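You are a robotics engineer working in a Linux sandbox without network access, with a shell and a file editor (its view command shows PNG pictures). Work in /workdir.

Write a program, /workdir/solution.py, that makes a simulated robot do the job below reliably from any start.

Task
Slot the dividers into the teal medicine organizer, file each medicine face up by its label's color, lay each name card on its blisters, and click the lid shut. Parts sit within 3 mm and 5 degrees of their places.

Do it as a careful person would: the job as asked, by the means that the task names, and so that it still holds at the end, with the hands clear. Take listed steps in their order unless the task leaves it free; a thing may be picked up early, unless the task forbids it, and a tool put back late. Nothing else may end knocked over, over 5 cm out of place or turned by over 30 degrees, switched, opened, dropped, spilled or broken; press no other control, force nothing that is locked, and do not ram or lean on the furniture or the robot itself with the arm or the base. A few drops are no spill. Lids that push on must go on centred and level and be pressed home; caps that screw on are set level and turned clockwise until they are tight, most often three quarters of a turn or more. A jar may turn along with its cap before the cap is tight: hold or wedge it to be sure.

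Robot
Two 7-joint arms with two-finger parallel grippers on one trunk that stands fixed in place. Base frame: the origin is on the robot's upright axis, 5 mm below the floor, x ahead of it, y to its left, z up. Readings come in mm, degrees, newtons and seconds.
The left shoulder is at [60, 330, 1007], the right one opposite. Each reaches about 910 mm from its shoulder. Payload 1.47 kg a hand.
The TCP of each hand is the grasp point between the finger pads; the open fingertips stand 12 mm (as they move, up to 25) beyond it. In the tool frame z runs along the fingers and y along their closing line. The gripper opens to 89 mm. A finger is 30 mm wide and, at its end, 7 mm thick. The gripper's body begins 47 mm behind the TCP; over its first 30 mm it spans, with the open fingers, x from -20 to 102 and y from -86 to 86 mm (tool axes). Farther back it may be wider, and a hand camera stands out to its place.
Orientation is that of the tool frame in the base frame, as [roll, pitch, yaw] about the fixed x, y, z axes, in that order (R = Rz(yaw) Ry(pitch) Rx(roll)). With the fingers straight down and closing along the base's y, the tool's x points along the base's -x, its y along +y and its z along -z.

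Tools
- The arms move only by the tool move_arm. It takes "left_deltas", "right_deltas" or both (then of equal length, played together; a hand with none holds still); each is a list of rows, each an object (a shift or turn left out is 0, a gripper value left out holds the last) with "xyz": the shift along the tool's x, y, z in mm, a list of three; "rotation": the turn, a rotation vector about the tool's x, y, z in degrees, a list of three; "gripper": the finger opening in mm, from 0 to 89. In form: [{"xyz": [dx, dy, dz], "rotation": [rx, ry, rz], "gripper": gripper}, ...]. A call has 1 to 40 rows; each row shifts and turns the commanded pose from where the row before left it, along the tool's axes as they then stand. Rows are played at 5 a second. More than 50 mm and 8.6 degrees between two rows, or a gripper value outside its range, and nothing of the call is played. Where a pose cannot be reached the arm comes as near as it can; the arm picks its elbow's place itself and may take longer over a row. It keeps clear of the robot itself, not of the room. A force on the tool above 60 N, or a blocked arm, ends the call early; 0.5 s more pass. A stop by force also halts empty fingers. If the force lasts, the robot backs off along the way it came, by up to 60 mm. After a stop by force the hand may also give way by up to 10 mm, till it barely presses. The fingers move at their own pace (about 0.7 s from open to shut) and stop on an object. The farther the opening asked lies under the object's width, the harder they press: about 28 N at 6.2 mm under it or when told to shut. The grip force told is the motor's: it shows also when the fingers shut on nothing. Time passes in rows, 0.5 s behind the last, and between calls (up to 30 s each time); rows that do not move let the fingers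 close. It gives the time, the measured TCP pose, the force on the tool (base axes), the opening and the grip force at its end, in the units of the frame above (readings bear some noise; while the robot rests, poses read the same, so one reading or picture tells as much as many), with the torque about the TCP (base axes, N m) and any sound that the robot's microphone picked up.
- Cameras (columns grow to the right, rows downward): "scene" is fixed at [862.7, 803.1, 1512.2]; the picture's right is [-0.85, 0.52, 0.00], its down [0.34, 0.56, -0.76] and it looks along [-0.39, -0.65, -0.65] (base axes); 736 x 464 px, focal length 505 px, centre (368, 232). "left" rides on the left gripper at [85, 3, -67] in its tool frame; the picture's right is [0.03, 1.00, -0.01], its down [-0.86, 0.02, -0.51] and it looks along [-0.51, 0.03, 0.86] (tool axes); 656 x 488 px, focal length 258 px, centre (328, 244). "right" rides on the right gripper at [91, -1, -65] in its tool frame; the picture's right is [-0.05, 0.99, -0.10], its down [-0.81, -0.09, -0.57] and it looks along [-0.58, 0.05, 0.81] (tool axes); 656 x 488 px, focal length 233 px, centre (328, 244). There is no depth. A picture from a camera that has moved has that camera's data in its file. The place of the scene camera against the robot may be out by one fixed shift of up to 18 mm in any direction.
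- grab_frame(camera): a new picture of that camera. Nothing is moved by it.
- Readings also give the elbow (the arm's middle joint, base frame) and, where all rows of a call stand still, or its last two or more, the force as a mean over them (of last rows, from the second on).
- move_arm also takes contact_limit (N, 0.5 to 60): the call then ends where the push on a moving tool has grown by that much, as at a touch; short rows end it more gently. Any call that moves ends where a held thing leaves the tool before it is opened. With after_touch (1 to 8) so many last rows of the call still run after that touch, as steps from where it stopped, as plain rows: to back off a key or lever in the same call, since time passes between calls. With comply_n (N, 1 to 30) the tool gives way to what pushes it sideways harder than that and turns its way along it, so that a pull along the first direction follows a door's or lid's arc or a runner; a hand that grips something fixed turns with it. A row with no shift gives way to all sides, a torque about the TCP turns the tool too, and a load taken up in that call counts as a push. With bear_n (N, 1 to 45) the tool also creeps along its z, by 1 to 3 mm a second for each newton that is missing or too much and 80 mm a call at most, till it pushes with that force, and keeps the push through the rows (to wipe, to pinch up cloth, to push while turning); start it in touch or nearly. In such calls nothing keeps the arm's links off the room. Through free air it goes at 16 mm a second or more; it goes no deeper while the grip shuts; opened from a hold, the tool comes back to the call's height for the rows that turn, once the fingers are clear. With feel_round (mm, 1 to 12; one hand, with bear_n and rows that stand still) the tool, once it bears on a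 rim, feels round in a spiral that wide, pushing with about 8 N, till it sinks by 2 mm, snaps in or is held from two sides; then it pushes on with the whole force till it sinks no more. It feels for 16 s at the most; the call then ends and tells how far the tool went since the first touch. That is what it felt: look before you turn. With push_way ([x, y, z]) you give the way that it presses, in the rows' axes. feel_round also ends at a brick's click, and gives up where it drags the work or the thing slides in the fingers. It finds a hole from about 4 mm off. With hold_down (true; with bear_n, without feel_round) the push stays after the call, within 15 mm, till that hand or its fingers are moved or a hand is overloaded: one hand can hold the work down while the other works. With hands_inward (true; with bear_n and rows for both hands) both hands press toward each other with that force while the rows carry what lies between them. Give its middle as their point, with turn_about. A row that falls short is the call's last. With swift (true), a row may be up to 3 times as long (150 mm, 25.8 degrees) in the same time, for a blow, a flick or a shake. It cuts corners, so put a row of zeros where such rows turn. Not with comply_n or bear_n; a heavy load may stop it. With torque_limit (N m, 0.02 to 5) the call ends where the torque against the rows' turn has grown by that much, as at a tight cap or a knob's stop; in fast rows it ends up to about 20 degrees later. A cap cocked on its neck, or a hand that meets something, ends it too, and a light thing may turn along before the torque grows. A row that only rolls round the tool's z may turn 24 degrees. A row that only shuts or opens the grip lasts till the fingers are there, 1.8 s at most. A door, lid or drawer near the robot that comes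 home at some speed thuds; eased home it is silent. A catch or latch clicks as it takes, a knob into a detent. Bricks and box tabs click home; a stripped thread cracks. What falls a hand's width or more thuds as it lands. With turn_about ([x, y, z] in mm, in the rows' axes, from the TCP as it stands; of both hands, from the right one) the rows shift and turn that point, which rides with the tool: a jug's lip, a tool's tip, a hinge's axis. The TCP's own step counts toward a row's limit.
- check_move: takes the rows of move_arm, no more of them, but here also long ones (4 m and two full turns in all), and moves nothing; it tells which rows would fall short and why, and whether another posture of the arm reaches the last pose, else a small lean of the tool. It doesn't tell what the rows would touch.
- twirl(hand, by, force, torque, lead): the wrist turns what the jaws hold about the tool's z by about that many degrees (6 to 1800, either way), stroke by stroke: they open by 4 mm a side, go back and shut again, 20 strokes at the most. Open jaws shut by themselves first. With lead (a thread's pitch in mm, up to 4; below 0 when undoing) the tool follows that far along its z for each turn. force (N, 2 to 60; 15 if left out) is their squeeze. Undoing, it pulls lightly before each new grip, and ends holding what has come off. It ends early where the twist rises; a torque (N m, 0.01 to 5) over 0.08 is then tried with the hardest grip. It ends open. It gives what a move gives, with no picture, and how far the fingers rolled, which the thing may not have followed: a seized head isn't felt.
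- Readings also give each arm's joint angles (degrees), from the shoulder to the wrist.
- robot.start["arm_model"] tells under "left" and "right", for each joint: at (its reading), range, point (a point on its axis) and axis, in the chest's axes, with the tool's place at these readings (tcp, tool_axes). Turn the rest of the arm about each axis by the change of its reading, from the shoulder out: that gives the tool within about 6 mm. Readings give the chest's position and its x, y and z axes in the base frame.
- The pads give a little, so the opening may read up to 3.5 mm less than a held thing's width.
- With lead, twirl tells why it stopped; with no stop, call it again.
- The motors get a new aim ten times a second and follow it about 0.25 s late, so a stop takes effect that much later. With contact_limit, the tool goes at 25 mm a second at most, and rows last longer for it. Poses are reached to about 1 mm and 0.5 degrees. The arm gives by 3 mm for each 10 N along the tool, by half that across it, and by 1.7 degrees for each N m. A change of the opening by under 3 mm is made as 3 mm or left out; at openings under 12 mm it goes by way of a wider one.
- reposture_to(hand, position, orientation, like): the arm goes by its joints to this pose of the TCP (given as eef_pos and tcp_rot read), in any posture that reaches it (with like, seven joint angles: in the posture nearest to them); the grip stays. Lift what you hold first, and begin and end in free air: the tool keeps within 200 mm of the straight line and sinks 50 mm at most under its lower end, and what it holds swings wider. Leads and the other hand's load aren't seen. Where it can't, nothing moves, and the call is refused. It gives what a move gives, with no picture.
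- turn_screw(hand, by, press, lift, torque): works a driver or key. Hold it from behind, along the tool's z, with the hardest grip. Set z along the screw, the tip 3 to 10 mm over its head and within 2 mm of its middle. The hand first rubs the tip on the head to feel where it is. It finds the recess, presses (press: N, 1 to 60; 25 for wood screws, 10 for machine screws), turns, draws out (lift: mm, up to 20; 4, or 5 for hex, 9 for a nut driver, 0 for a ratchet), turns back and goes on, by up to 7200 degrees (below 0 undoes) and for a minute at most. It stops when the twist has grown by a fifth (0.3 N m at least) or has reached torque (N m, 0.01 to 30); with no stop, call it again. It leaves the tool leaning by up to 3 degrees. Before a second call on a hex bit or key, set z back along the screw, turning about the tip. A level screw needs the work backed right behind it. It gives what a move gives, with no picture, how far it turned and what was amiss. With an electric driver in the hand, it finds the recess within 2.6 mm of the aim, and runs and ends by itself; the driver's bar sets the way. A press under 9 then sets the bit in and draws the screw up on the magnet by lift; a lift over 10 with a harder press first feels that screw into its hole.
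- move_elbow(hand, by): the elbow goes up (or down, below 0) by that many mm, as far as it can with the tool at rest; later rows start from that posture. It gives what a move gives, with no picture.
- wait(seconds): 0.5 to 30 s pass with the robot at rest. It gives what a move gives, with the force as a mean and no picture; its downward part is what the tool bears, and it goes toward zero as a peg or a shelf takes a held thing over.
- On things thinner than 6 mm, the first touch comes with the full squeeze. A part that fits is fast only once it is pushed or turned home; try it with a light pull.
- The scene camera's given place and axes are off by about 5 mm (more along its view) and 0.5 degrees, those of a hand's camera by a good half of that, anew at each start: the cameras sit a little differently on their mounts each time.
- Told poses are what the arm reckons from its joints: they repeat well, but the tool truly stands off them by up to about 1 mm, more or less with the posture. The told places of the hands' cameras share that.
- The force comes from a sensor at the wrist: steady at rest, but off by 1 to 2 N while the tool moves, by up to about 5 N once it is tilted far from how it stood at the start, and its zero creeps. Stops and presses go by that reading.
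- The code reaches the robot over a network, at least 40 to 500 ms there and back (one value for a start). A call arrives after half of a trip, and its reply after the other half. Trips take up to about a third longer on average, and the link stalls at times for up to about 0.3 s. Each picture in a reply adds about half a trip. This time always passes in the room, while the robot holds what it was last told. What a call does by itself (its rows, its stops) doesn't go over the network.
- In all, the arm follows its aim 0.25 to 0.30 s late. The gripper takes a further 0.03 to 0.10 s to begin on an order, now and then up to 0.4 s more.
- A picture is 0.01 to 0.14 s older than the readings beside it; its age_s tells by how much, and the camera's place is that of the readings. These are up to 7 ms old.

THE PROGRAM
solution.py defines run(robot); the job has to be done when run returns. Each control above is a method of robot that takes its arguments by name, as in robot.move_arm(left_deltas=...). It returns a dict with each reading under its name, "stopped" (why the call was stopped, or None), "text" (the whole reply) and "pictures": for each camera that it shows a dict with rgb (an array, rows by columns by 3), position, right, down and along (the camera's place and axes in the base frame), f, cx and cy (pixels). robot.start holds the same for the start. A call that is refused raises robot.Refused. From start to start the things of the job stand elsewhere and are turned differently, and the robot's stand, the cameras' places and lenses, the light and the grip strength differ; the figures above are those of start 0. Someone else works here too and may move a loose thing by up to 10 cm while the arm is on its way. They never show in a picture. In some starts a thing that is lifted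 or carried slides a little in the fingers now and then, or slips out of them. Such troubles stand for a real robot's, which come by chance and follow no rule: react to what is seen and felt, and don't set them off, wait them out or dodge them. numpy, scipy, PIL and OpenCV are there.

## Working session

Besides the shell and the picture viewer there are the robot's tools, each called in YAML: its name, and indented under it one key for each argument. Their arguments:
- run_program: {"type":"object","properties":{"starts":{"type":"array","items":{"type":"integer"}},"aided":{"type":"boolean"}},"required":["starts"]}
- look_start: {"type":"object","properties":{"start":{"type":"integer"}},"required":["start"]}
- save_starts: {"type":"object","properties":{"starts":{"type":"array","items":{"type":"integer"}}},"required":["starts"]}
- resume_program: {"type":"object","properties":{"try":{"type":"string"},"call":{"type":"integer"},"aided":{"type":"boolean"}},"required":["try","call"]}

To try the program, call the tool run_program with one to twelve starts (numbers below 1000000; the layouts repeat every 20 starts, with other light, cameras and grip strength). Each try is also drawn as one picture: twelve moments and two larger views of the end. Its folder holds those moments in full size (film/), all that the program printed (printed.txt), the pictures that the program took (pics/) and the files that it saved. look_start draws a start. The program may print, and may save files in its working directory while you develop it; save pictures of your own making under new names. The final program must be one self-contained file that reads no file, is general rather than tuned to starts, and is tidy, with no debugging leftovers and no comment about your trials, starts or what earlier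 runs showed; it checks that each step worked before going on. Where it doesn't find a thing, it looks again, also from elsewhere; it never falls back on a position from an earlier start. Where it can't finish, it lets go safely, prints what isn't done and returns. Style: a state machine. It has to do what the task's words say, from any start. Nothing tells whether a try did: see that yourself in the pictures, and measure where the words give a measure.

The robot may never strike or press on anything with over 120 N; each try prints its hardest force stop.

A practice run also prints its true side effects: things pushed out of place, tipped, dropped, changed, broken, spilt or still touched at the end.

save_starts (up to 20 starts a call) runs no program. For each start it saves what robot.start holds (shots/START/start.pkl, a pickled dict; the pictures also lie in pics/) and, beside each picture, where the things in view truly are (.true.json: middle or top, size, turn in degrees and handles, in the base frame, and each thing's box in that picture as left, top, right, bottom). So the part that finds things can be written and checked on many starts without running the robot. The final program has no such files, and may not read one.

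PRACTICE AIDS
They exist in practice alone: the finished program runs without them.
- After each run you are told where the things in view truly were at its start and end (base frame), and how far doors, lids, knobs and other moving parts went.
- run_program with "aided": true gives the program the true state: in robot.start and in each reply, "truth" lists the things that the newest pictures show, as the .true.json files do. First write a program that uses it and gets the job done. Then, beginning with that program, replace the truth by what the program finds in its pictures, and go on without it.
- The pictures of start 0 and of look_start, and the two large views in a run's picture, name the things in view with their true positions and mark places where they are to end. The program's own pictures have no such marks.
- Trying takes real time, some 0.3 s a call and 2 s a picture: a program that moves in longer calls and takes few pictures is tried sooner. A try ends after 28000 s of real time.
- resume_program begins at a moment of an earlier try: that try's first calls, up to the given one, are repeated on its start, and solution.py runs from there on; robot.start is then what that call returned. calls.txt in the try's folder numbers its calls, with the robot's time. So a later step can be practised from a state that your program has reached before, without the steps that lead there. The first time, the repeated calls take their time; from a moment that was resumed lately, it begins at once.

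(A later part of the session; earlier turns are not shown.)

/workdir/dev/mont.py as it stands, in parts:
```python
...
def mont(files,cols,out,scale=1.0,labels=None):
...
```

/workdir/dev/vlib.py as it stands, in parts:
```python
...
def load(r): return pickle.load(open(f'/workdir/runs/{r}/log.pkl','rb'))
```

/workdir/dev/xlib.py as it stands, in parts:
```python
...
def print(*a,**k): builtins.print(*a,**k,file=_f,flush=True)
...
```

View /workdir/start0/pics/000_scene.png

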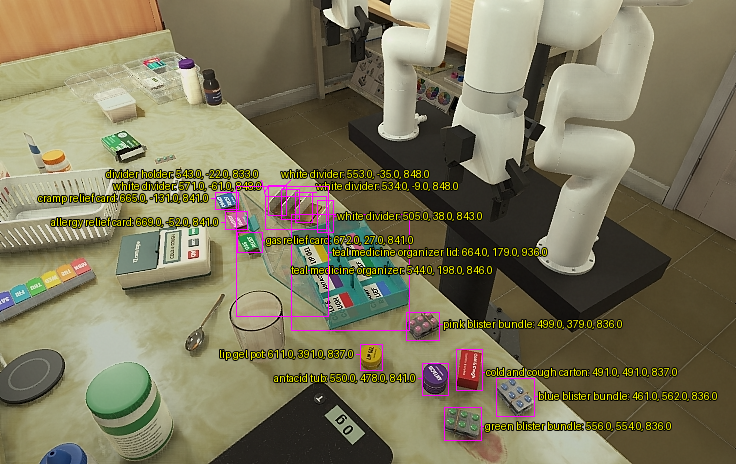

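```bash
cd /workdir && cat dev/summ.py && python3 dev/summ.py $(seq 0 19) | cut -c1-600 && cat dev/mont.py && cat shots/0/pics/*scene*.true.json | head -c 2500; ls shots/0 shots/0/pics
```

```text
import json,pickle,sys
for s in (map(int,sys.argv[1:]) if sys.argv[1:] else range(20)):
    d=pickle.load(open(f'shots/{s}/start.pkl','rb'))
    T={}
    L=[]
    for c in ['scene','left','right']:
        for t in json.load(open(f'shots/{s}/pics/000_{c}.true.json'))['things']:
            k=(t['name'],tuple(t['centre']))
            if k not in T: T[k]=t; t['cams']=''
            T[k]['cams']+=c[0]
    print('==',s,d['left_eef_pos'],d['left_tcp_rot'],d['right_eef_pos'],d['right_tcp_rot'],'scene',d['pictures']['scene']['position'],[d['pictures'][c]['f'] for c in ['scene','left','right']])
    for k,t in T.items():
        if 'size' in t: print('  ',t['name'][:22].ljust(22),[int(x) for x in t['centre']],[int(x) for x in t['size']],t['yaw'],t['tilt'],t['foot_top_z'],t['cams'])
        else: print('  ',{a:b for a,b in t.items() if a not in('box','name')})
== 0 [417.8, 370.5, 1074.8] [-179.9, 0.1, 180.0] [385.1, -70.8, 1148.2] [-179.9, 0.0, -180.0] scene [ 862.7  803.1 1512.2] [504.8, 258.1, 232.7]
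   teal medicine organize [544, 198, 846] [230, 151, 42] -99.0 0 [825.0, 867.0] slr
   white divider          [505, 38, 843] [2, 69, 36] 126.0 0 [825.0, 861.0] slr
   white divider          [534, -9, 848] [2, 69, 36] 126.0 0 [830.0, 866.0] slr
   white divider          [553, -35, 848] [2, 69, 36] 126.0 0 [830.0, 866.0] slr
   white divider          [571, -61, 848] [2, 69, 36] 126.0 0 [830.0, 866.0] slr
   cold and cough carton  [491, 491, 837] [54, 32, 24] 44.0 0 [825.0, 849.0] slr
   antacid tub            [550, 478, 841] [38, 38, 32] -92.0 0 [825.0, 857.0] slr
   lip gel pot            [611, 391, 837] [35, 35, 24] -134.0 0 [825.0, 849.0] slr
   blue blister bundle    [461, 562, 836] [48, 32, 21] 87.0 0 [825.0, 846.0] slr
   cramp relief card      [665, -131, 841] [50, 38, 2] -92.0 0 [840.0, 841.0] slr
   green blister bundle   [556, 554, 836] [48, 32, 21] -50.0 0 [825.0, 846.0] slr
   gas relief card        [672, 27, 841] [50, 38, 2] -92.0 0 [840.0, 841.0] slr
   pink blister bundle    [499, 379, 836] [48, 32, 21] 179.0 0 [825.0, 846.0] slr
   allergy relief card    [669, -52, 841] [50, 38, 2] -92.0 0 [840.0, 841.0] slr
   {'centre': [664.0, 179.0, 936.0], 'handles': [[706.0, 173.0, 1005.0]], 'moves': 'turns', 'axis': [0.16, 0.99, 0.0], 'pivot': [621.0, 186.0, 868.0], 'now': 122.0, 'shut_open': [0.0, 122.0], 'cams': 'slr'}
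   divider holder         [543, -22, 833] [128, 60, 15] -54.0 0 [825.0, 840.0] slr
== 1 [443.7, 298.0, 1120.7] [-180.0, 0.0, 180.0] [376.9, -104.6, 1174.4] [179.9, -0.1, -180.0] scene [ 894.1 -443.4 1537.7] [509.6, 226.5, 258.8]
   teal medicine organize [537, 139, 850] [230, 151, 42] -90.0 0 [829.0, 871.0] slr
   white divider          [496, -84, 852] [2, 69, 36] 93.0 0 [834.0, 870.0] slr
   white divider          [497, -116, 852] [2, 69, 36] 93.0 0 [834.0, 870.0] slr
   white divider          [499, -148, 852] [2, 69, 36] 93.0 0 [834.0, 870.0] slr
   white divider          [501, -180, 852] [2, 69, 36] 93.0 0 [834.0, 870.0] slr
   cold and cough carton  [600, 419, 841] [54, 32, 24] 138.0 0 [829.0, 853.0] slr
   antacid tub            [446, 296, 845] [38, 38, 32] -154.0 0 [829.0, 861.0] slr
   lip gel pot            [495, 454, 841] [35, 35, 24] 22.0 0 [829.0, 853.0] slr
   blue blister bundle    [546, 498, 839] [48, 32, 21] -180.0 0 [829.0, 850.0] slr
   cramp relief card      [615, -231, 844] [50, 38, 2] -102.0 0 [843.0, 844.0] slr
   green blister bundle   [436, 406, 839] [48, 32, 21] -87.0 0 [829.0, 850.0] slr
   gas relief card        [650, -62, 844] [50, 38, 2] -102.0 0 [843.0, 844.0] slr
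   pink blister bundle    [590, 348, 839] [48, 32, 21] -177.0 0 [829.0, 850.0] slr
   allergy relief card    [633, -146, 844] [50, 38, 2] -102.0 0 [843.0, 844.0] slr
   {'centre': [658.0, 140.0, 940.0], 'handles': [[701.0, 140.0, 1009.0]], 'moves': 'turns', 'axis': [0.0, 1.0, 0.0], 'pivot': [614.0, 139.0, 872.0], 'now': 122.0, 'shut_open': [0.0, 122.0], 'cams': 'slr'}
   divider holder         [498, -132, 836] [128, 60, 15] -87.0 0 [829.0, 844.0] slr
== 2 [392.0, 245.6, 1072.4] [-180.0, 0.0, -180.0] [496.4, -88.7, 1105.4] [-180.0, 0.0, -180.0] scene [ 870.  -118.3 1705.5] [582.9, 243.0, 244.8]
   teal medicine organize [475, 122, 842] [230, 151, 42] -83.0 0 [821.0, 863.0] slr
   white divider          [462, -45, 844] [2, 69, 36] 89.0 0 [826.0, 862.0] slr
   white divider          [461, -77, 844] [2, 69, 36] 89.0 0 [826.0, 862.0] slr
   white divider          [461, -109, 844] [2, 69, 36] 89.0 0 [826.0, 862.0] slr
   white divider          [464, -163, 839] [2, 69, 36] 93.0 0 [821.0, 857.0] slr
   cold and cough carton  [594, 310, 833] [54, 32, 24] -50.0 0 [821.0, 845.0] slr
   antacid tub            [524, 379, 837] [38, 38, 32] -127.0 0 [821.0, 853.0] slr
   lip gel pot            [431, 325, 833] [35, 35, 24] -109.0 0 [821.0, 845.0] slr
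   blue blister bundle    [449, 452, 831] [48, 32, 21] -35.0 0 [821.0, 842.0] slr
   cramp relief card      [601, -146, 835] [50, 38, 2] -90.0 0 [834.0, 836.0] slr
   green blister bundle   [654, 490, 831] [48, 32, 21] 179.0 0 [821.0, 842.0] slr
   gas relief card        [601, 13, 835] [50, 38, 2] -90.0 0 [834.0, 836.0] slr
   pink blister bundle    [509, 286, 831] [48, 32, 21] 46.0 0 [821.0, 842.0] slr
   allergy relief card    [601, -66, 835] [50, 38, 2] -90.0 0 [834.0, 836.0] slr
   {'centre': [595.0, 137.0, 932.0], 'handles': [[637.0, 142.0, 1001.0]], 'moves': 'turns', 'axis': [-0.12, 0.99, 0.0], 'pivot': [551.0, 132.0, 864.0], 'now': 122.0, 'shut_open': [0.0, 122.0], 'cams': 'slr'}
   divider holder         [461, -93, 828] [128, 60, 15] -91.0 0 [821.0, 836.0] slr
== 3 [372.8, 274.5, 1125.6] [180.0, 0.0, -180.0] [390.9, -26.8, 1062.8] [-179.8, 0.1, -179.9] scene [ 567.1 -577.  1520.4] [484.5, 207.2, 238.6]
   teal medicine organize [493, 166, 837] [230, 151, 42] -80.0 0 [816.0, 858.0] slr
   white divider          [440, -35, 839] [2, 69, 36] 88.0 0 [821.0, 857.0] slr
   white divider          [439, -67, 839] [2, 69, 36] 88.0 0 [821.0, 857.0] slr
   white divider          [437, -99, 839] [2, 69, 36] 88.0 0 [821.0, 857.0] slr
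   white divider          [436, -130, 839] [2, 69, 36] 88.0 0 [821.0, 857.0] slr
   cold and cough carton  [569, 515, 828] [54, 32, 24] -24.0 0 [816.0, 840.0] slr
   antacid tub            [399, 364, 832] [38, 38, 32] 107.0 0 [816.0, 848.0] slr
   lip gel pot            [486, 353, 828] [35, 35, 24] 97.0 0 [816.0, 840.0] slr
   blue blister bundle    [354, 464, 827] [48, 32, 21] 91.0 0 [816.0, 837.0] slr
   cramp relief card      [605, -210, 831] [50, 38, 2] -62.0 0 [830.0, 832.0] slr
   green blister bundle   [413, 502, 827] [48, 32, 21] 74.0 0 [816.0, 837.0] slr
   gas relief card        [524, -59, 831] [50, 38, 2] -62.0 0 [830.0, 832.0] slr
   pink blister bundle    [443, 419, 827] [48, 32, 21] 22.0 0 [816.0, 837.0] slr
   allergy relief card    [564, -134, 831] [50, 38, 2] -62.0 0 [830.0, 832.0] slr
   divider holder         [438, -83, 824] [128, 60, 15] -92.0 0 [816.0, 831.0] slr
   card rest              [564, -134, 823] [219, 25, 14] -62.0 0 [816.0, 830.0] slr
== 4 [327.2, 214.8, 1150.1] [180.0, 0.1, 179.8] [377.7, -104.1, 1098.2] [180.0, 0.0, -180.0] scene [ 854.4  108.5 1706.3] [616.7, 233.9, 221.3]
   teal medicine organize [419, 71, 847] [230, 151, 42] -91.0 0 [826.0, 868.0] slr
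   white divider          [368, -128, 844] [2, 69, 36] 93.0 0 [826.0, 862.0] slr
   white divider          [353, -179, 849] [2, 69, 36] 96.0 0 [831.0, 867.0] slr
   white divider          [356, -211, 849] [2, 69, 36] 96.0 0 [831.0, 867.0] slr
   white divider          [359, -243, 849] [2, 69, 36] 96.0 0 [831.0, 867.0] slr
   cold and cough carton  [566, 210, 838] [54, 32, 24] -94.0 0 [826.0, 850.0] slr
   antacid tub            [505, 416, 842] [38, 38, 32] 99.0 0 [826.0, 858.0] slr
   lip gel pot            [382, 253, 838] [35, 35, 24] -84.0 0 [826.0, 851.0] slr
   blue blister bundle    [437, 320, 837] [48, 32, 21] 35.0 0 [826.0, 847.0] slr
   cramp relief card      [446, -271, 841] [50, 38, 2] -101.0 0 [841.0, 842.0] slr
   green blister bundle   [533, 302, 837] [48, 32, 21] -11.0 0 [826.0, 847.0] slr
   gas relief card        [478, -104, 841] [50, 38, 2] -101.0 0 [841.0, 842.0] slr
   pink blister bundle    [442, 237, 837] [48, 32, 21] -144.0 0 [826.0, 847.0] slr
   allergy relief card    [462, -188, 841] [50, 38, 2] -101.0 0 [841.0, 842.0] slr
   divider holder         [354, -195, 834] [128, 60, 15] -84.0 0 [826.0, 841.0] slr
   {'centre': [539.0, 69.0, 938.0], 'handles': [[582.0, 68.0, 1007.0]], 'moves': 'turns', 'axis': [0.02, 1.0, 0.0], 'pivot': [496.0, 70.0, 869.0], 'now': 122.0, 'shut_open': [0.0, 122.0], 'cams': 'slr'}
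== 5 [461.5, 398.0, 1149.1] [-180.0, 0.0, 180.0] [389.3, -48.8, 1118.9] [-179.8, 0.0, 179.9] scene [ 960.7 -682.6 1683.9] [637.4, 207.3, 218.3]
   teal medicine organize [508, 175, 842] [230, 151, 42] -82.0 0 [821.0, 863.0] slr
   white divider          [478, -54, 844] [2, 69, 36] 94.0 0 [826.0, 862.0] slr
   white divider          [480, -86, 844] [2, 69, 36] 94.0 0 [826.0, 862.0] slr
   white divider          [482, -118, 844] [2, 69, 36] 94.0 0 [826.0, 862.0] slr
   white divider          [484, -149, 844] [2, 69, 36] 94.0 0 [826.0, 862.0] slr
   cold and cough carton  [438, 459, 833] [54, 32, 24] -49.0 0 [821.0, 845.0] slr
   antacid tub            [533, 367, 837] [38, 38, 32] 176.0 0 [821.0, 853.0] slr
   lip gel pot            [372, 505, 833] [35, 35, 24] -2.0 0 [821.0, 845.0] slr
   blue blister bundle    [403, 330, 832] [48, 32, 21] -157.0 0 [821.0, 842.0] slr
   cramp relief card      [624, -126, 837] [50, 38, 2] -95.0 0 [836.0, 838.0] slr
   green blister bundle   [378, 404, 832] [48, 32, 21] -145.0 0 [821.0, 842.0] slr
   gas relief card        [638, 28, 837] [50, 38, 2] -95.0 0 [836.0, 838.0] slr
   pink blister bundle    [561, 585, 832] [48, 32, 21] 152.0 0 [821.0, 842.0] slr
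   allergy relief card    [631, -49, 837] [50, 38, 2] -95.0 0 [836.0, 838.0] slr
   divider holder         [481, -102, 829] [128, 60, 15] -86.0 0 [821.0, 836.0] slr
   {'centre': [627.0, 192.0, 933.0], 'handles': [[669.0, 198.0, 1002.0]], 'moves': 'turns', 'axis': [-0.14, 0.99, 0.0], 'pivot': [584.0, 186.0, 864.0], 'now': 122.0, 'shut_open': [0.0, 122.0], 'cams': 'slr'}
== 6 [365.2, 142.8, 1100.3] [-180.0, 0.0, -180.0] [369.9, -128.3, 1162.4] [180.0, 0.0, -180.0] scene [ 633.6 -664.7 1508.9] [502.1, 238.9, 221.8]
   teal medicine organize [554, 30, 843] [230, 151, 42] -100.0 0 [822.0, 864.0] slr
   white divider          [487, -170, 845] [2, 69, 36] 88.0 0 [827.0, 863.0] slr
   white divider          [486, -202, 845] [2, 69, 36] 88.0 0 [827.0, 863.0] slr
   white divider          [485, -234, 845] [2, 69, 36] 88.0 0 [827.0, 863.0] slr
   white divider          [484, -266, 845] [2, 69, 36] 88.0 0 [827.0, 863.0] slr
   cold and cough carton  [572, 197, 834] [54, 32, 24] 70.0 0 [822.0, 846.0] slr
   antacid tub            [713, 251, 838] [38, 38, 32] 80.0 0 [822.0, 854.0] slr
   lip gel pot            [650, 194, 834] [35, 35, 24] 10.0 0 [822.0, 846.0] slr
   blue blister bundle    [529, 330, 833] [48, 32, 21] -127.0 0 [822.0, 843.0] slr
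   cramp relief card      [574, -330, 838] [50, 38, 2] -103.0 0 [837.0, 838.0] slr
   green blister bundle   [633, 415, 833] [48, 32, 21] -158.0 0 [822.0, 843.0] slr
   gas relief card        [608, -181, 838] [50, 38, 2] -103.0 0 [837.0, 838.0] slr
   pink blister bundle    [648, 275, 833] [48, 32, 21] -34.0 0 [822.0, 843.0] slr
   allergy relief card    [591, -256, 838] [50, 38, 2] -103.0 0 [837.0, 838.0] slr
   divider holder         [486, -218, 830] [128, 60, 15] -92.0 0 [822.0, 837.0] slr
   {'centre': [673.0, 9.0, 933.0], 'handles': [[715.0, 2.0, 1002.0]], 'moves': 'turns', 'axis': [0.17, 0.99, 0.0], 'pivot': [630.0, 17.0, 865.0], 'now': 122.0, 'shut_open': [0.0, 122.0], 'cams': 'slr'}
== 7 [390.3, 32.3, 1069.2] [-179.9, 0.1, 180.0] [385.5, -339.4, 1091.1] [179.9, 0.1, 180.0] scene [ 710.8 -734.1 1455.6] [511.0, 212.0, 260.9]
   teal medicine organize [371, -79, 840] [230, 151, 42] -99.0 0 [819.0, 861.0] slr
   white divider          [308, -257, 837] [2, 69, 36] 99.0 0 [819.0, 855.0] slr
   white divider          [331, -307, 842] [2, 69, 36] 98.0 0 [824.0, 860.0] slr
   white divider          [335, -338, 842] [2, 69, 36] 98.0 0 [824.0, 860.0] slr
   white divider          [340, -370, 842] [2, 69, 36] 98.0 0 [824.0, 860.0] slr
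   cold and cough carton  [470, 172, 831] [54, 32, 24] 124.0 0 [819.0, 843.0] slr
   antacid tub            [522, 263, 835] [38, 38, 32] 34.0 0 [819.0, 851.0] slr
   lip gel pot            [463, 70, 831] [35, 35, 24] -166.0 0 [819.0, 844.0] slr
   blue blister bundle    [395, 158, 830] [48, 32, 21] 138.0 0 [819.0, 840.0] slr
   cramp relief card      [438, -450, 835] [50, 38, 2] -99.0 0 [834.0, 836.0] slr
   green blister bundle   [394, 255, 830] [48, 32, 21] -25.0 0 [819.0, 840.0] slr
   gas relief card        [465, -281, 835] [50, 38, 2] -99.0 0 [834.0, 836.0] slr
   pink blister bundle    [360, 97, 830] [48, 32, 21] -54.0 0 [819.0, 840.0] slr
   allergy relief card    [451, -366, 835] [50, 38, 2] -99.0 0 [834.0, 836.0] slr
   {'centre': [491.0, -97.0, 931.0], 'handles': [[533.0, -104.0, 1000.0]], 'moves': 'turns', 'axis': [0.15, 0.99, 0.0], 'pivot': [448.0, -91.0, 862.0], 'now': 122.0, 'shut_open': [0.0, 122.0], 'cams': 'slr'}
   divider holder         [333, -323, 827] [128, 60, 15] -82.0 0 [819.0, 834.0] slr
== 8 [395.0, 241.2, 1108.0] [-180.0, 0.0, 180.0] [372.3, -122.0, 1168.9] [180.0, -0.1, 179.9] scene [ 715.6  484.7 1684.5] [491.2, 244.1, 207.7]
   teal medicine organize [475, 32, 845] [230, 151, 42] -87.0 0 [824.0, 866.0] slr
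   white divider          [402, -124, 847] [2, 69, 36] 95.0 0 [829.0, 865.0] slr
   white divider          [405, -155, 847] [2, 69, 36] 95.0 0 [829.0, 865.0] slr
   white divider          [407, -187, 847] [2, 69, 36] 95.0 0 [829.0, 865.0] slr
   white divider          [404, -237, 842] [2, 69, 36] 94.0 0 [824.0, 860.0] slr
   cold and cough carton  [444, 213, 836] [54, 32, 24] -169.0 0 [824.0, 848.0] slr
   antacid tub            [374, 282, 840] [38, 38, 32] 11.0 0 [824.0, 856.0] slr
   lip gel pot            [530, 372, 836] [35, 35, 24] 127.0 0 [824.0, 848.0] slr
   blue blister bundle    [470, 322, 834] [48, 32, 21] -76.0 0 [824.0, 845.0] slr
   cramp relief card      [555, -295, 839] [50, 38, 2] -85.0 0 [839.0, 840.0] slr
   green blister bundle   [547, 205, 834] [48, 32, 21] 146.0 0 [824.0, 845.0] slr
   gas relief card        [539, -124, 839] [50, 38, 2] -85.0 0 [839.0, 840.0] slr
   pink blister bundle    [397, 386, 834] [48, 32, 21] 164.0 0 [824.0, 845.0] slr
   allergy relief card    [547, -209, 839] [50, 38, 2] -85.0 0 [839.0, 840.0] slr
   {'centre': [595.0, 37.0, 935.0], 'handles': [[638.0, 39.0, 1004.0]], 'moves': 'turns', 'axis': [-0.04, 1.0, 0.0], 'pivot': [552.0, 36.0, 867.0], 'now': 122.0, 'shut_open': [0.0, 122.0], 'cams': 'slr'}
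   divider holder         [406, -171, 831] [128, 60, 15] -85.0 0 [824.0, 839.0] slr
== 9 [376.0, 109.4, 1157.7] [-180.0, 0.0, -180.0] [356.1, -162.7, 1129.6] [180.0, 0.0, -180.0] scene [ 890.9  129.8 1714.6] [587.6, 242.0, 213.8]
< truncated lines 169-230 >
...21] [48, 32, 21] -116.0 0 [810.0, 831.0] slr
   gas relief card        [683, -80, 825] [50, 38, 2] -98.0 0 [824.0, 826.0] slr
   pink blister bundle    [552, 257, 821] [48, 32, 21] -163.0 0 [810.0, 831.0] slr
   allergy relief card    [672, -157, 825] [50, 38, 2] -98.0 0 [824.0, 826.0] slr
   {'centre': [673.0, 111.0, 922.0], 'handles': [[715.0, 117.0, 991.0]], 'moves': 'turns', 'axis': [-0.14, 0.99, 0.0], 'pivot': [630.0, 105.0, 853.0], 'now': 122.0, 'shut_open': [0.0, 122.0], 'cams': 'slr'}
   softgel blister        [667, -554, 814] [23, 47, 7] -91.0 0 [810.0, 818.0] slr
== 13 [385.3, 256.5, 1091.4] [-180.0, 0.0, -180.0] [370.3, -127.3, 1108.6] [180.0, 0.0, 180.0] scene [ 903.4  560.1 1639.5] [542.7, 222.2, 247.5]
   teal medicine organize [538, 91, 833] [230, 151, 42] -87.0 0 [812.0, 854.0] slr
   white divider          [542, -85, 835] [2, 69, 36] 73.0 0 [817.0, 853.0] slr
   white divider          [532, -116, 835] [2, 69, 36] 73.0 0 [817.0, 853.0] slr
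   white divider          [522, -147, 835] [2, 69, 36] 73.0 0 [817.0, 853.0] slr
   white divider          [513, -177, 835] [2, 69, 36] 73.0 0 [817.0, 853.0] slr
   cold and cough carton  [546, 462, 824] [54, 32, 24] -95.0 0 [812.0, 836.0] slr
   antacid tub            [603, 278, 828] [38, 38, 32] 22.0 0 [812.0, 844.0] slr
   lip gel pot            [462, 454, 824] [35, 35, 24] -110.0 0 [812.0, 837.0] slr
   blue blister bundle    [463, 378, 823] [48, 32, 21] -117.0 0 [812.0, 833.0] slr
   cramp relief card      [686, -240, 827] [50, 38, 2] -69.0 0 [826.0, 828.0] slr
   green blister bundle   [557, 351, 823] [48, 32, 21] -155.0 0 [812.0, 833.0] slr
   gas relief card        [627, -86, 827] [50, 38, 2] -69.0 0 [826.0, 828.0] slr
   pink blister bundle    [522, 270, 823] [48, 32, 21] -149.0 0 [812.0, 833.0] slr
   allergy relief card    [657, -163, 827] [50, 38, 2] -69.0 0 [826.0, 828.0] slr
   divider holder         [527, -131, 820] [128, 60, 15] -107.0 0 [812.0, 827.0] slr
   {'centre': [659.0, 97.0, 924.0], 'handles': [[701.0, 99.0, 993.0]], 'moves': 'turns', 'axis': [-0.05, 1.0, 0.0], 'pivot': [615.0, 95.0, 855.0], 'now': 122.0, 'shut_open': [0.0, 122.0], 'cams': 'slr'}
== 14 [329.7, 211.6, 1135.9] [-179.8, 0.0, -179.8] [376.7, -107.1, 1151.7] [180.0, 0.0, -180.0] scene [ 818.1 -281.9 1701.9] [519.8, 245.4, 259.3]
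   teal medicine organize [523, 134, 847] [230, 151, 42] -84.0 0 [826.0, 868.0] slr
   white divider          [494, -68, 849] [2, 69, 36] 85.0 0 [831.0, 867.0] slr
   white divider          [491, -100, 849] [2, 69, 36] 85.0 0 [831.0, 867.0] slr
   white divider          [489, -132, 849] [2, 69, 36] 85.0 0 [831.0, 867.0] slr
   white divider          [486, -164, 849] [2, 69, 36] 85.0 0 [831.0, 867.0] slr
   cold and cough carton  [559, 299, 838] [54, 32, 24] -177.0 0 [826.0, 850.0] slr
   antacid tub            [457, 379, 842] [38, 38, 32] 27.0 0 [826.0, 858.0] slr
   lip gel pot            [574, 401, 838] [35, 35, 24] 57.0 0 [826.0, 850.0] slr
   blue blister bundle    [644, 499, 836] [48, 32, 21] -65.0 0 [826.0, 847.0] slr
   cramp relief card      [616, -202, 840] [50, 38, 2] -86.0 0 [839.0, 841.0] slr
   green blister bundle   [447, 473, 836] [48, 32, 21] 21.0 0 [826.0, 847.0] slr
   gas relief card        [605, -48, 840] [50, 38, 2] -86.0 0 [839.0, 841.0] slr
   pink blister bundle    [474, 302, 836] [48, 32, 21] 98.0 0 [826.0, 847.0] slr
   allergy relief card    [610, -125, 840] [50, 38, 2] -86.0 0 [839.0, 841.0] slr
   divider holder         [490, -116, 833] [128, 60, 15] -95.0 0 [826.0, 841.0] slr
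   {'centre': [644.0, 146.0, 937.0], 'handles': [[686.0, 150.0, 1006.0]], 'moves': 'turns', 'axis': [-0.1, 1.0, 0.0], 'pivot': [600.0, 141.0, 869.0], 'now': 122.0, 'shut_open': [0.0, 122.0], 'cams': 'slr'}
== 15 [347.8, 305.2, 1121.8] [-179.9, 0.0, 179.9] [383.2, -81.2, 1086.4] [-180.0, 0.0, 179.9] scene [ 832.9  -13.4 1710. ] [623.5, 226.8, 219.3]
   teal medicine organize [380, 94, 839] [230, 151, 42] -78.0 0 [818.0, 860.0] slr
   white divider          [361, -116, 841] [2, 69, 36] 135.0 0 [823.0, 859.0] slr
   white divider          [383, -138, 841] [2, 69, 36] 135.0 0 [823.0, 859.0] slr
   white divider          [406, -161, 841] [2, 69, 36] 135.0 0 [823.0, 859.0] slr
   white divider          [429, -183, 841] [2, 69, 36] 135.0 0 [823.0, 859.0] slr
   cold and cough carton  [391, 269, 830] [54, 32, 24] -140.0 0 [818.0, 842.0] slr
   antacid tub            [275, 350, 834] [38, 38, 32] 85.0 0 [818.0, 850.0] slr
   lip gel pot            [391, 346, 830] [35, 35, 24] -107.0 0 [818.0, 842.0] slr
   blue blister bundle    [303, 257, 829] [48, 32, 21] 51.0 0 [818.0, 839.0] slr
   cramp relief card      [509, -238, 834] [50, 38, 2] -79.0 0 [833.0, 834.0] slr
   green blister bundle   [499, 462, 829] [48, 32, 21] 19.0 0 [818.0, 839.0] slr
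   gas relief card        [476, -66, 834] [50, 38, 2] -79.0 0 [833.0, 834.0] slr
   pink blister bundle    [325, 437, 829] [48, 32, 21] 32.0 0 [818.0, 839.0] slr
   allergy relief card    [492, -152, 834] [50, 38, 2] -79.0 0 [833.0, 834.0] slr
   divider holder         [395, -149, 826] [128, 60, 15] -45.0 0 [818.0, 833.0] slr
   {'centre': [498.0, 120.0, 930.0], 'handles': [[539.0, 129.0, 999.0]], 'moves': 'turns', 'axis': [-0.22, 0.98, 0.0], 'pivot': [455.0, 110.0, 861.0], 'now': 122.0, 'shut_open': [0.0, 122.0], 'cams': 'slr'}
== 16 [341.2, 191.9, 1173.2] [-180.0, 0.0, -180.0] [428.0, -176.0, 1079.8] [179.9, 0.0, -180.0] scene [ 701.9 -583.4 1551.1] [458.4, 217.7, 236.9]
   teal medicine organize [485, 62, 843] [230, 151, 42] -97.0 0 [822.0, 864.0] slr
   white divider          [442, -167, 845] [2, 69, 36] 110.0 0 [827.0, 863.0] slr
   white divider          [453, -197, 845] [2, 69, 36] 110.0 0 [827.0, 863.0] slr
   white divider          [464, -227, 845] [2, 69, 36] 110.0 0 [827.0, 863.0] slr
   white divider          [476, -257, 845] [2, 69, 36] 110.0 0 [827.0, 863.0] slr
   cold and cough carton  [498, 333, 834] [54, 32, 24] 25.0 0 [822.0, 846.0] slr
   antacid tub            [499, 211, 838] [38, 38, 32] -47.0 0 [822.0, 854.0] slr
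   lip gel pot            [598, 203, 834] [35, 35, 24] 26.0 0 [822.0, 847.0] slr
   blue blister bundle    [471, 434, 833] [48, 32, 21] 40.0 0 [822.0, 843.0] slr
   cramp relief card      [586, -291, 837] [50, 38, 2] -106.0 0 [837.0, 838.0] slr
   green blister bundle   [435, 307, 833] [48, 32, 21] -66.0 0 [822.0, 843.0] slr
   gas relief card        [632, -129, 837] [50, 38, 2] -106.0 0 [837.0, 838.0] slr
   pink blister bundle    [556, 408, 833] [48, 32, 21] 113.0 0 [822.0, 843.0] slr
   allergy relief card    [609, -210, 837] [50, 38, 2] -106.0 0 [837.0, 838.0] slr
   divider holder         [459, -212, 830] [128, 60, 15] -70.0 0 [822.0, 837.0] slr
   card rest              [609, -210, 830] [217, 25, 14] -106.0 0 [822.0, 837.0] slr
== 17 [330.5, 210.3, 1131.0] [-180.0, 0.0, -179.9] [460.7, -43.2, 1106.5] [180.0, 0.0, -180.0] scene [ 602.5 -639.9 1467.5] [509.2, 210.7, 240.0]
   teal medicine organize [461, 117, 839] [230, 151, 42] -108.0 0 [818.0, 860.0] slr
   white divider          [411, -36, 841] [2, 69, 36] -79.0 0 [823.0, 859.0] slr
   white divider          [417, -68, 841] [2, 69, 36] 100.0 0 [823.0, 859.0] slr
   white divider          [423, -99, 841] [2, 69, 36] 100.0 0 [823.0, 859.0] slr
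   white divider          [416, -152, 836] [2, 69, 36] 97.0 0 [818.0, 854.0] slr
   cold and cough carton  [393, 286, 830] [54, 32, 24] 155.0 0 [818.0, 842.0] slr
   antacid tub            [428, 360, 834] [38, 38, 32] 57.0 0 [818.0, 850.0] slr
   lip gel pot            [506, 310, 830] [35, 35, 24] -178.0 0 [818.0, 842.0] slr
   blue blister bundle    [399, 457, 829] [48, 32, 21] -66.0 0 [818.0, 839.0] slr
   cramp relief card      [501, -261, 834] [50, 38, 2] -91.0 0 [833.0, 835.0] slr
   green blister bundle   [532, 356, 829] [48, 32, 21] -28.0 0 [818.0, 839.0] slr
   gas relief card        [503, -93, 834] [50, 38, 2] -91.0 0 [833.0, 835.0] slr
   pink blister bundle    [556, 486, 829] [48, 32, 21] -62.0 0 [818.0, 839.0] slr
   allergy relief card    [502, -177, 834] [50, 38, 2] -91.0 0 [833.0, 835.0] slr
   {'centre': [575.0, 80.0, 930.0], 'handles': [[616.0, 66.0, 999.0]], 'moves': 'turns', 'axis': [0.31, 0.95, 0.0], 'pivot': [534.0, 93.0, 861.0], 'now': 122.0, 'shut_open': [0.0, 122.0], 'cams': 'slr'}
   divider holder         [420, -84, 826] [128, 60, 15] -80.0 0 [818.0, 833.0] slr
== 18 [416.8, 200.5, 1138.3] [179.9, -0.2, -179.9] [433.5, -162.1, 1066.8] [179.8, 0.1, 180.0] scene [ 979.7  758.7 1858.3] [615.6, 212.5, 207.3]
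   teal medicine organize [548, 35, 832] [230, 151, 42] -94.0 0 [811.0, 853.0] slr
   white divider          [437, -177, 829] [2, 69, 36] 101.0 0 [811.0, 847.0] slr
   white divider          [443, -229, 834] [2, 69, 36] 95.0 0 [816.0, 852.0] slr
   white divider          [446, -261, 834] [2, 69, 36] 95.0 0 [816.0, 852.0] slr
   white divider          [449, -293, 834] [2, 69, 36] 95.0 0 [816.0, 852.0] slr
   cold and cough carton  [627, 301, 823] [54, 32, 24] 110.0 0 [811.0, 835.0] slr
   antacid tub            [636, 375, 827] [38, 38, 32] 84.0 0 [811.0, 843.0] slr
   lip gel pot            [491, 223, 823] [35, 35, 24] -3.0 0 [811.0, 835.0] slr
   blue blister bundle    [702, 372, 821] [48, 32, 21] 110.0 0 [811.0, 832.0] slr
   cramp relief card      [540, -339, 825] [50, 38, 2] -129.0 0 [824.0, 825.0] slr
   green blister bundle   [605, 215, 821] [48, 32, 21] -103.0 0 [811.0, 832.0] slr
   gas relief card        [641, -214, 825] [50, 38, 2] -129.0 0 [824.0, 825.0] slr
   pink blister bundle    [522, 382, 821] [48, 32, 21] 62.0 0 [811.0, 832.0] slr
   allergy relief card    [590, -277, 825] [50, 38, 2] -129.0 0 [824.0, 825.0] slr
   divider holder         [445, -245, 818] [128, 60, 15] -85.0 0 [811.0, 826.0] slr
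   card rest              [590, -277, 817] [205, 23, 13] -129.0 0 [811.0, 824.0] slr
== 19 [335.9, 201.6, 1132.9] [179.9, 0.0, 180.0] [372.0, -121.1, 1108.2] [-179.9, 0.1, -180.0] scene [ 486.6 -421.8 1750.9] [475.6, 216.4, 218.2]
   teal medicine organize [436, 56, 847] [230, 151, 42] -90.0 0 [826.0, 868.0] slr
   white divider          [431, -143, 849] [2, 69, 36] 81.0 0 [831.0, 867.0] slr
   white divider          [426, -175, 849] [2, 69, 36] 81.0 0 [831.0, 867.0] slr
   white divider          [421, -207, 849] [2, 69, 36] 81.0 0 [831.0, 867.0] slr
   white divider          [416, -238, 849] [2, 69, 36] 81.0 0 [831.0, 867.0] slr
   cold and cough carton  [378, 314, 838] [54, 32, 24] -82.0 0 [826.0, 850.0] slr
   antacid tub            [516, 337, 842] [38, 38, 32] -6.0 0 [826.0, 858.0] slr
   lip gel pot            [526, 269, 838] [35, 35, 24] -85.0 0 [826.0, 850.0] slr
   blue blister bundle    [416, 465, 836] [48, 32, 21] 81.0 0 [826.0, 847.0] slr
   cramp relief card      [610, -257, 839] [50, 38, 2] -76.0 0 [839.0, 840.0] slr
   green blister bundle   [603, 422, 836] [48, 32, 21] -109.0 0 [826.0, 847.0] slr
   gas relief card        [567, -87, 839] [50, 38, 2] -76.0 0 [839.0, 840.0] slr
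   pink blister bundle    [389, 232, 836] [48, 32, 21] -173.0 0 [826.0, 847.0] slr
   allergy relief card    [588, -172, 839] [50, 38, 2] -76.0 0 [839.0, 840.0] slr
   divider holder         [424, -191, 833] [128, 60, 15] -99.0 0 [826.0, 841.0] slr
   {'centre': [556.0, 56.0, 937.0], 'handles': [[599.0, 56.0, 1006.0]], 'moves': 'turns', 'axis': [0.0, 1.0, 0.0], 'pivot': [513.0, 56.0, 869.0], 'now': 122.0, 'shut_open': [0.0, 122.0], 'cams': 'slr'}
import sys
from PIL import Image, ImageDraw
def mont(files,cols,out,scale=1.0,labels=None):
    ims=[Image.open(f).convert('RGB') if isinstance(f,str) else f for f in files]
    w=max(i.width for i in ims);h=max(i.height for i in ims)
    w=int(w*scale);h=int(h*scale)
    rows=(len(ims)+cols-1)//cols
    M=Image.new('RGB',(w*cols,h*rows))
    for k,i in enumerate(ims):
        i=i.resize((int(i.width*scale),int(i.height*scale)),Image.LANCZOS)
        d=ImageDraw.Draw(i); 
        lab=str(labels[k]) if labels else (files[k][-30:] if isinstance(files[k],str) else str(k))
        d.rectangle((0,0,6*len(lab)+4,12),fill=(0,0,0)); d.text((2,0),lab,fill=(255,255,0))
        M.paste(i,((k%cols)*w,(k//cols)*h))
    M.save(out)
if __name__=='__main__':
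    mont(sys.argv[4:],int(sys.argv[2]),sys.argv[1],float(sys.argv[3]))
{"time_s": 0.0, "things": [{"name": "teal medicine organizer", "centre": [544.0, 198.0, 846.0], "size": [230.0, 151.0, 42.0], "yaw": -99.0, "tilt": 0, "foot_top_z": [825.0, 867.0], "box": [291, 214, 409, 330]}, {"name": "white divider", "centre": [505.0, 38.0, 843.0], "size": [2.0, 69.0, 36.0], "yaw": 126.0, "tilt": 0, "foot_top_z": [825.0, 861.0], "box": [317, 200, 333, 232]}, {"name": "white divider", "centre": [534.0, -9.0, 848.0], "size": [2.0, 69.0, 36.0], "yaw": 126.0, "tilt": 0, "foot_top_z": [830.0, 866.0], "box": [295, 192, 312, 222]}, {"name": "white divider", "centre": [553.0, -35.0, 848.0], "size": [2.0, 69.0, 36.0], "yaw": 126.0, "tilt": 0, "foot_top_z": [830.0, 866.0], "box": [281, 189, 299, 219]}, {"name": "white divider", "centre": [571.0, -61.0, 848.0], "size": [2.0, 69.0, 36.0], "yaw": 126.0, "tilt": 0, "foot_top_z": [830.0, 866.0], "box": [268, 185, 286, 215]}, {"name": "cold and cough carton", "centre": [491.0, 491.0, 837.0], "size": [54.0, 32.0, 24.0], "yaw": 44.0, "tilt": 0, "foot_top_z": [825.0, 849.0], "box": [456, 349, 482, 390]}, {"name": "antacid tub", "centre": [550.0, 478.0, 841.0], "size": [38.0, 38.0, 32.0], "yaw": -92.0, "tilt": 0, "foot_top_z": [825.0, 857.0], "box": [422, 363, 448, 395]}, {"name": "lip gel pot", "centre": [611.0, 391.0, 837.0], "size": [35.0, 35.0, 24.0], "yaw": -134.0, "tilt": 0, "foot_top_z": [825.0, 849.0], "box": [360, 344, 382, 370]}, {"name": "blue blister bundle", "centre": [461.0, 562.0, 836.0], "size": [48.0, 32.0, 21.0], "yaw": 87.0, "tilt": 0, "foot_top_z": [825.0, 846.0], "box": [496, 378, 534, 416]}, {"name": "cramp relief card", "centre": [665.0, -131.0, 841.0], "size": [50.0, 38.0, 2.0], "yaw": -92.0, "tilt": 0, "foot_top_z": [840.0, 841.0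], "box": [215, 192, 238, 209]}, {"name": "green blister bundle", "centre": [556.0, 554.0, 836.0], "size": [48.0, 32.0, 21.0], "yaw": -50.0, "tilt": 0, "foot_top_z": [825.0, 846.0], "box": [444, 407, 481, 440]}, {"name": "gas relief card", "centre": [672.0, 27.0, 841.0], "size": [50.0, 38.0, 2.0], "yaw": -92.0, "tilt": 0, "foot_top_z": [840.0, 841.0], "box": [237, 232, 262, 252]}, {"name": "pink blister bundle", "centre": [499.0, 379.0, 836.0], "size": [48.0, 32.0, 21.0], "yaw": 179.0, "tilt": 0, "foot_top_z": [825.0, 846.0], "box": [406, 312, 439, 340]}, {"name": "allergy relief card", "centre": [669.0, -52.0, 841.0], "size": [50.0, 38.0, 2.0], "yaw": -92.0, "tilt": 0, "foot_top_z": [840.0, 841.0], "box": [225, 211, 247, 229]}, {"name": "teal medicine orgashots/0:
pics
start.pkl

shots/0/pics:
000_left.json
000_left.png
000_left.true.json
000_right.json
000_right.png
000_right.true.json
000_scene.json
000_scene.png
000_scene.true.json
```

```bash
cd /workdir && python3 -c "
import sys; sys.path.insert(0,'dev')
from vlib import *
for r in ['002_start0','004_start9']:
    L=load(r)
    for i,e in enumerate(L): print(r,i,e['cam'],e['tag'],np.round(e['pic']['position']),end=' | ')
    print()
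import pickle
s=pickle.load(open('shots/0/start.pkl','rb'))
print(s.keys())
print(s['arm_model'])
"
```

```text
002_start0 0 right (-30, 0, 200, 0, 0) [ 405.  178. 1104.] | 002_start0 1 right (-30, 0, 130, 0, 0) [ 406.  178. 1034.] | 002_start0 2 right (-30, 0, 130, 0, 25) [ 419.  175. 1050.] | 002_start0 3 right (-30, 0, 75, 0, 0) [404. 177. 957.] | 002_start0 4 right (-36, -38, 75, 0, 0) [394. 139. 955.] | 002_start0 5 right (-36, 38, 75, 0, 0) [404. 215. 956.] | 002_start0 6 right (20, 38, 75, 0, 0) [458. 208. 969.] | 002_start0 7 right (20, -38, 75, 0, 0) [448. 133. 968.] | 002_start0 8 right (-30, 0, 100, 40, 0) [413. 116. 987.] | 002_start0 9 right (-30, 0, 100, -40, 0) [427. 233. 986.] | 002_start0 10 right (-40, 0, 100, 80, 0) [452.  80. 996.] | 002_start0 11 right (-40, -38, 70, 80, 0) [453.  42. 967.] | 002_start0 12 right (-120, 0, 90, 0, -25) [306. 191. 902.] | 002_start0 13 scene  [ 863.  803. 1512.] | 002_start0 14 right  [ 448. -114. 1000.] | 002_start0 15 right  [ 454. -115.  977.] | 002_start0 16 right  [ 454. -115.  977.] | 002_start0 17 right  [ 557.  -85. 1006.] | 002_start0 18 right  [565. -86. 972.] | 002_start0 19 left  [ 414.  383. 1003.] | 002_start0 20 left  [413. 383. 947.] | 002_start0 21 left  [ 406.  494. 1002.] | 002_start0 22 left  [406. 494. 948.] | 002_start0 23 left  [ 466.  481. 1002.] | 002_start0 24 left  [465. 481. 947.] | 002_start0 25 left  [ 526.  394. 1002.] | 002_start0 26 left  [526. 394. 948.] | 
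004_start9 0 right (0, 0, 160, 0, 0) [ 340.  -10. 1046.] | 004_start9 1 right (40, 0, 130, 0, 0) [ 380.   -8. 1015.] | 004_start9 2 right (40, 0, 75, 0, 0) [380.  -8. 960.] | 004_start9 3 right (40, -38, 75, 0, 0) [382. -46. 960.] | 004_start9 4 right (40, 38, 75, 0, 0) [378.  30. 961.] | 004_start9 5 right (65, 0, 100, 0, 10) [ 416.   -6. 1000.] | 004_start9 6 right (0, -38, 75, 0, -20) [325. -49. 925.] | 004_start9 7 right (-36, 38, 75, 0, 0) [302.  26. 961.] | 004_start9 8 right (30, 0, 100, 40, 0) [391. -66. 985.] | 004_start9 9 right (30, 0, 100, -40, 0) [390.  49. 986.] | 004_start9 10 right (-20, 0, 100, 80, 0) [394. -98. 986.] | 004_start9 11 right (-20, 0, 100, -80, 0) [393.  78. 985.] | 004_start9 12 right (-90, 0, 80, 0, -35) [230. -16. 902.] | 004_start9 13 right g89 [ 240. -426. 1036.] | 004_start9 14 right g70 [ 240. -426. 1036.] | 004_start9 15 right g50 [ 240. -426. 1034.] | 004_start9 16 right g35 [ 240. -426. 1034.] | 004_start9 17 right g20 [ 240. -426. 1034.] | 004_start9 18 right g8 [ 240. -426. 1034.] | 004_start9 19 right g0 [ 240. -426. 1034.] | 004_start9 20 left (0, 0, 160, 0, 0) [ 339.  -13. 1048.] | 004_start9 21 left (40, 0, 130, 0, 0) [ 379.  -11. 1018.] | 004_start9 22 left (40, 0, 75, 0, 0) [380. -12. 963.] | 004_start9 23 left (40, -38, 75, 0, 0) [382. -50. 962.] | 004_start9 24 left (40, 38, 75, 0, 0) [378.  26. 962.] | 004_start9 25 left (65, 0, 100, 0, 10) [ 417.  -10. 1002.] | 004_start9 26 left (0, -38, 75, 0, -20) [325. -53. 928.] | 004_start9 27 left (-36, 38, 75, 0, 0) [302.  22. 963.] | 004_start9 28 left (30, 0, 100, 40, 0) [394. -70. 987.] | 004_start9 29 left (30, 0, 100, -40, 0) [388.  46. 988.] | 004_start9 30 left (-20, 0, 100, 80, 0) [ 399. -101.  987.] | 004_start9 31 left (-20, 0, 100, -80, 0) [389.  78. 987.] | 004_start9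 32 left (-90, 0, 80, 0, -35) [228. -19. 903.] | 004_start9 33 left g89 [ 239.  349. 1037.] | 004_start9 34 left g70 [ 239.  349. 1037.] | 004_start9 35 left g50 [ 239.  349. 1037.] | 004_start9 36 left g35 [ 239.  349. 1037.] | 004_start9 37 left g20 [ 239.  349. 1037.] | 004_start9 38 left g8 [ 239.  349. 1037.] | 004_start9 39 left g0 [ 239.  349. 1037.] | 004_start9 40 right  [ 294. -181.  975.] | 004_start9 41 right  [ 294. -181.  936.] | 004_start9 42 right  [ 294. -181.  936.] | 004_start9 43 right  [ 294. -181.  980.] | 004_start9 44 right  [304. -50. 980.] | 004_start9 45 right  [305. -51. 973.] | 004_start9 46 right  [305. -51. 972.] | 004_start9 47 scene  [ 891.  130. 1715.] | 
dict_keys(['stopped', 'text', 'time_s', 'left_eef_pos', 'left_tcp_rot', 'left_force', 'left_wrist_torque', 'left_opening', 'left_gripper_force', 'left_joint angles', 'left_elbow', 'right_eef_pos', 'right_tcp_rot', 'right_force', 'right_wrist_torque', 'right_opening', 'right_gripper_force', 'right_joint angles', 'right_elbow', 'chest position', 'chest axes', 'pictures', 'arm_model'])
{'left': {'at': [-42.26, -26.86, 27.82, 121.47, 12.35, 82.77, 161.39], 'range': [[-175.0, 175.0], [-116.0, 118.0], [-175.0, 175.0], [-3.0, 181.0], [-175.0, 175.0], [-95.0, 178.0], [-175.0, 175.0]], 'point': [[60.0, 330.0, 0.0], [60.0, 330.0, 0.0], [-38.0, 241.0, 261.4], [9.2, 250.7, 282.4], [345.4, 346.5, 314.7], [345.4, 346.5, 314.7], [417.6, 370.7, 217.8]], 'axis': [[0.0, 0.0, -1.0], [-0.6725, 0.7401, 0.0], [0.3344, 0.3038, -0.8921], [-0.2866, 0.9346, 0.2108], [-0.9403, -0.3166, 0.125], [-0.3192, 0.9477, -0.0015], [-0.0013, 0.0011, 1.0]], 'slides': [False, False, False, False, False, False, False], 'tcp': [417.8, 370.5, 68.0], 'tool_axes': [[-1.0, -0.0002, -0.0013], [-0.0002, 1.0, -0.0011], [0.0013, -0.0011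, -1.0]]}, 'right': {'at': [39.31, -10.05, -0.59, 97.89, -0.17, 92.17, -141.26], 'range': [[-175.0, 175.0], [-116.0, 118.0], [-175.0, 175.0], [-3.0, 181.0], [-175.0, 175.0], [-95.0, 178.0], [-175.0, 175.0]], 'point': [[60.0, -330.0, 0.0], [60.0, -330.0, 0.0], [20.4, -362.4, 288.5], [60.8, -330.1, 297.7], [325.6, -117.9, 388.0], [325.6, -117.9, 388.0], [384.9, -70.5, 291.0]], 'axis': [[0.0, 0.0, 1.0], [-0.6335, 0.7738, 0.0], [-0.1351, -0.1106, 0.9846], [-0.6256, 0.7801, 0.0018], [0.7796, 0.6251, 0.0378], [-0.6256, 0.7802, -0.0011], [0.0006, -0.001, -1.0]], 'slides': [False, False, False, False, False, False, False], 'tcp': [385.0, -70.6, 141.2], 'tool_axes': [[-1.0, 0.0003, -0.0006], [0.0003, 1.0, -0.001], [0.0006, -0.001, -1.0]]}}
```

```bash
cd /workdir && python3 -c "
import sys; sys.path.insert(0,'dev')
from vlib import *
L=load('002_start0')
mont([Image.fromarray(L[i]['pic']['rgb']) for i in (1,6,14,17,19,22)],3,'tmp/m.png',1.0,[1,6,14,17,19,22])
L=load('004_start9')
mont([Image.fromarray(L[i]['pic']['rgb']) for i in (1,3,41,43,45,24)],3,'tmp/m2.png',1.0,[1,3,41,43,45,24])
"
```

```text
(no output)
```

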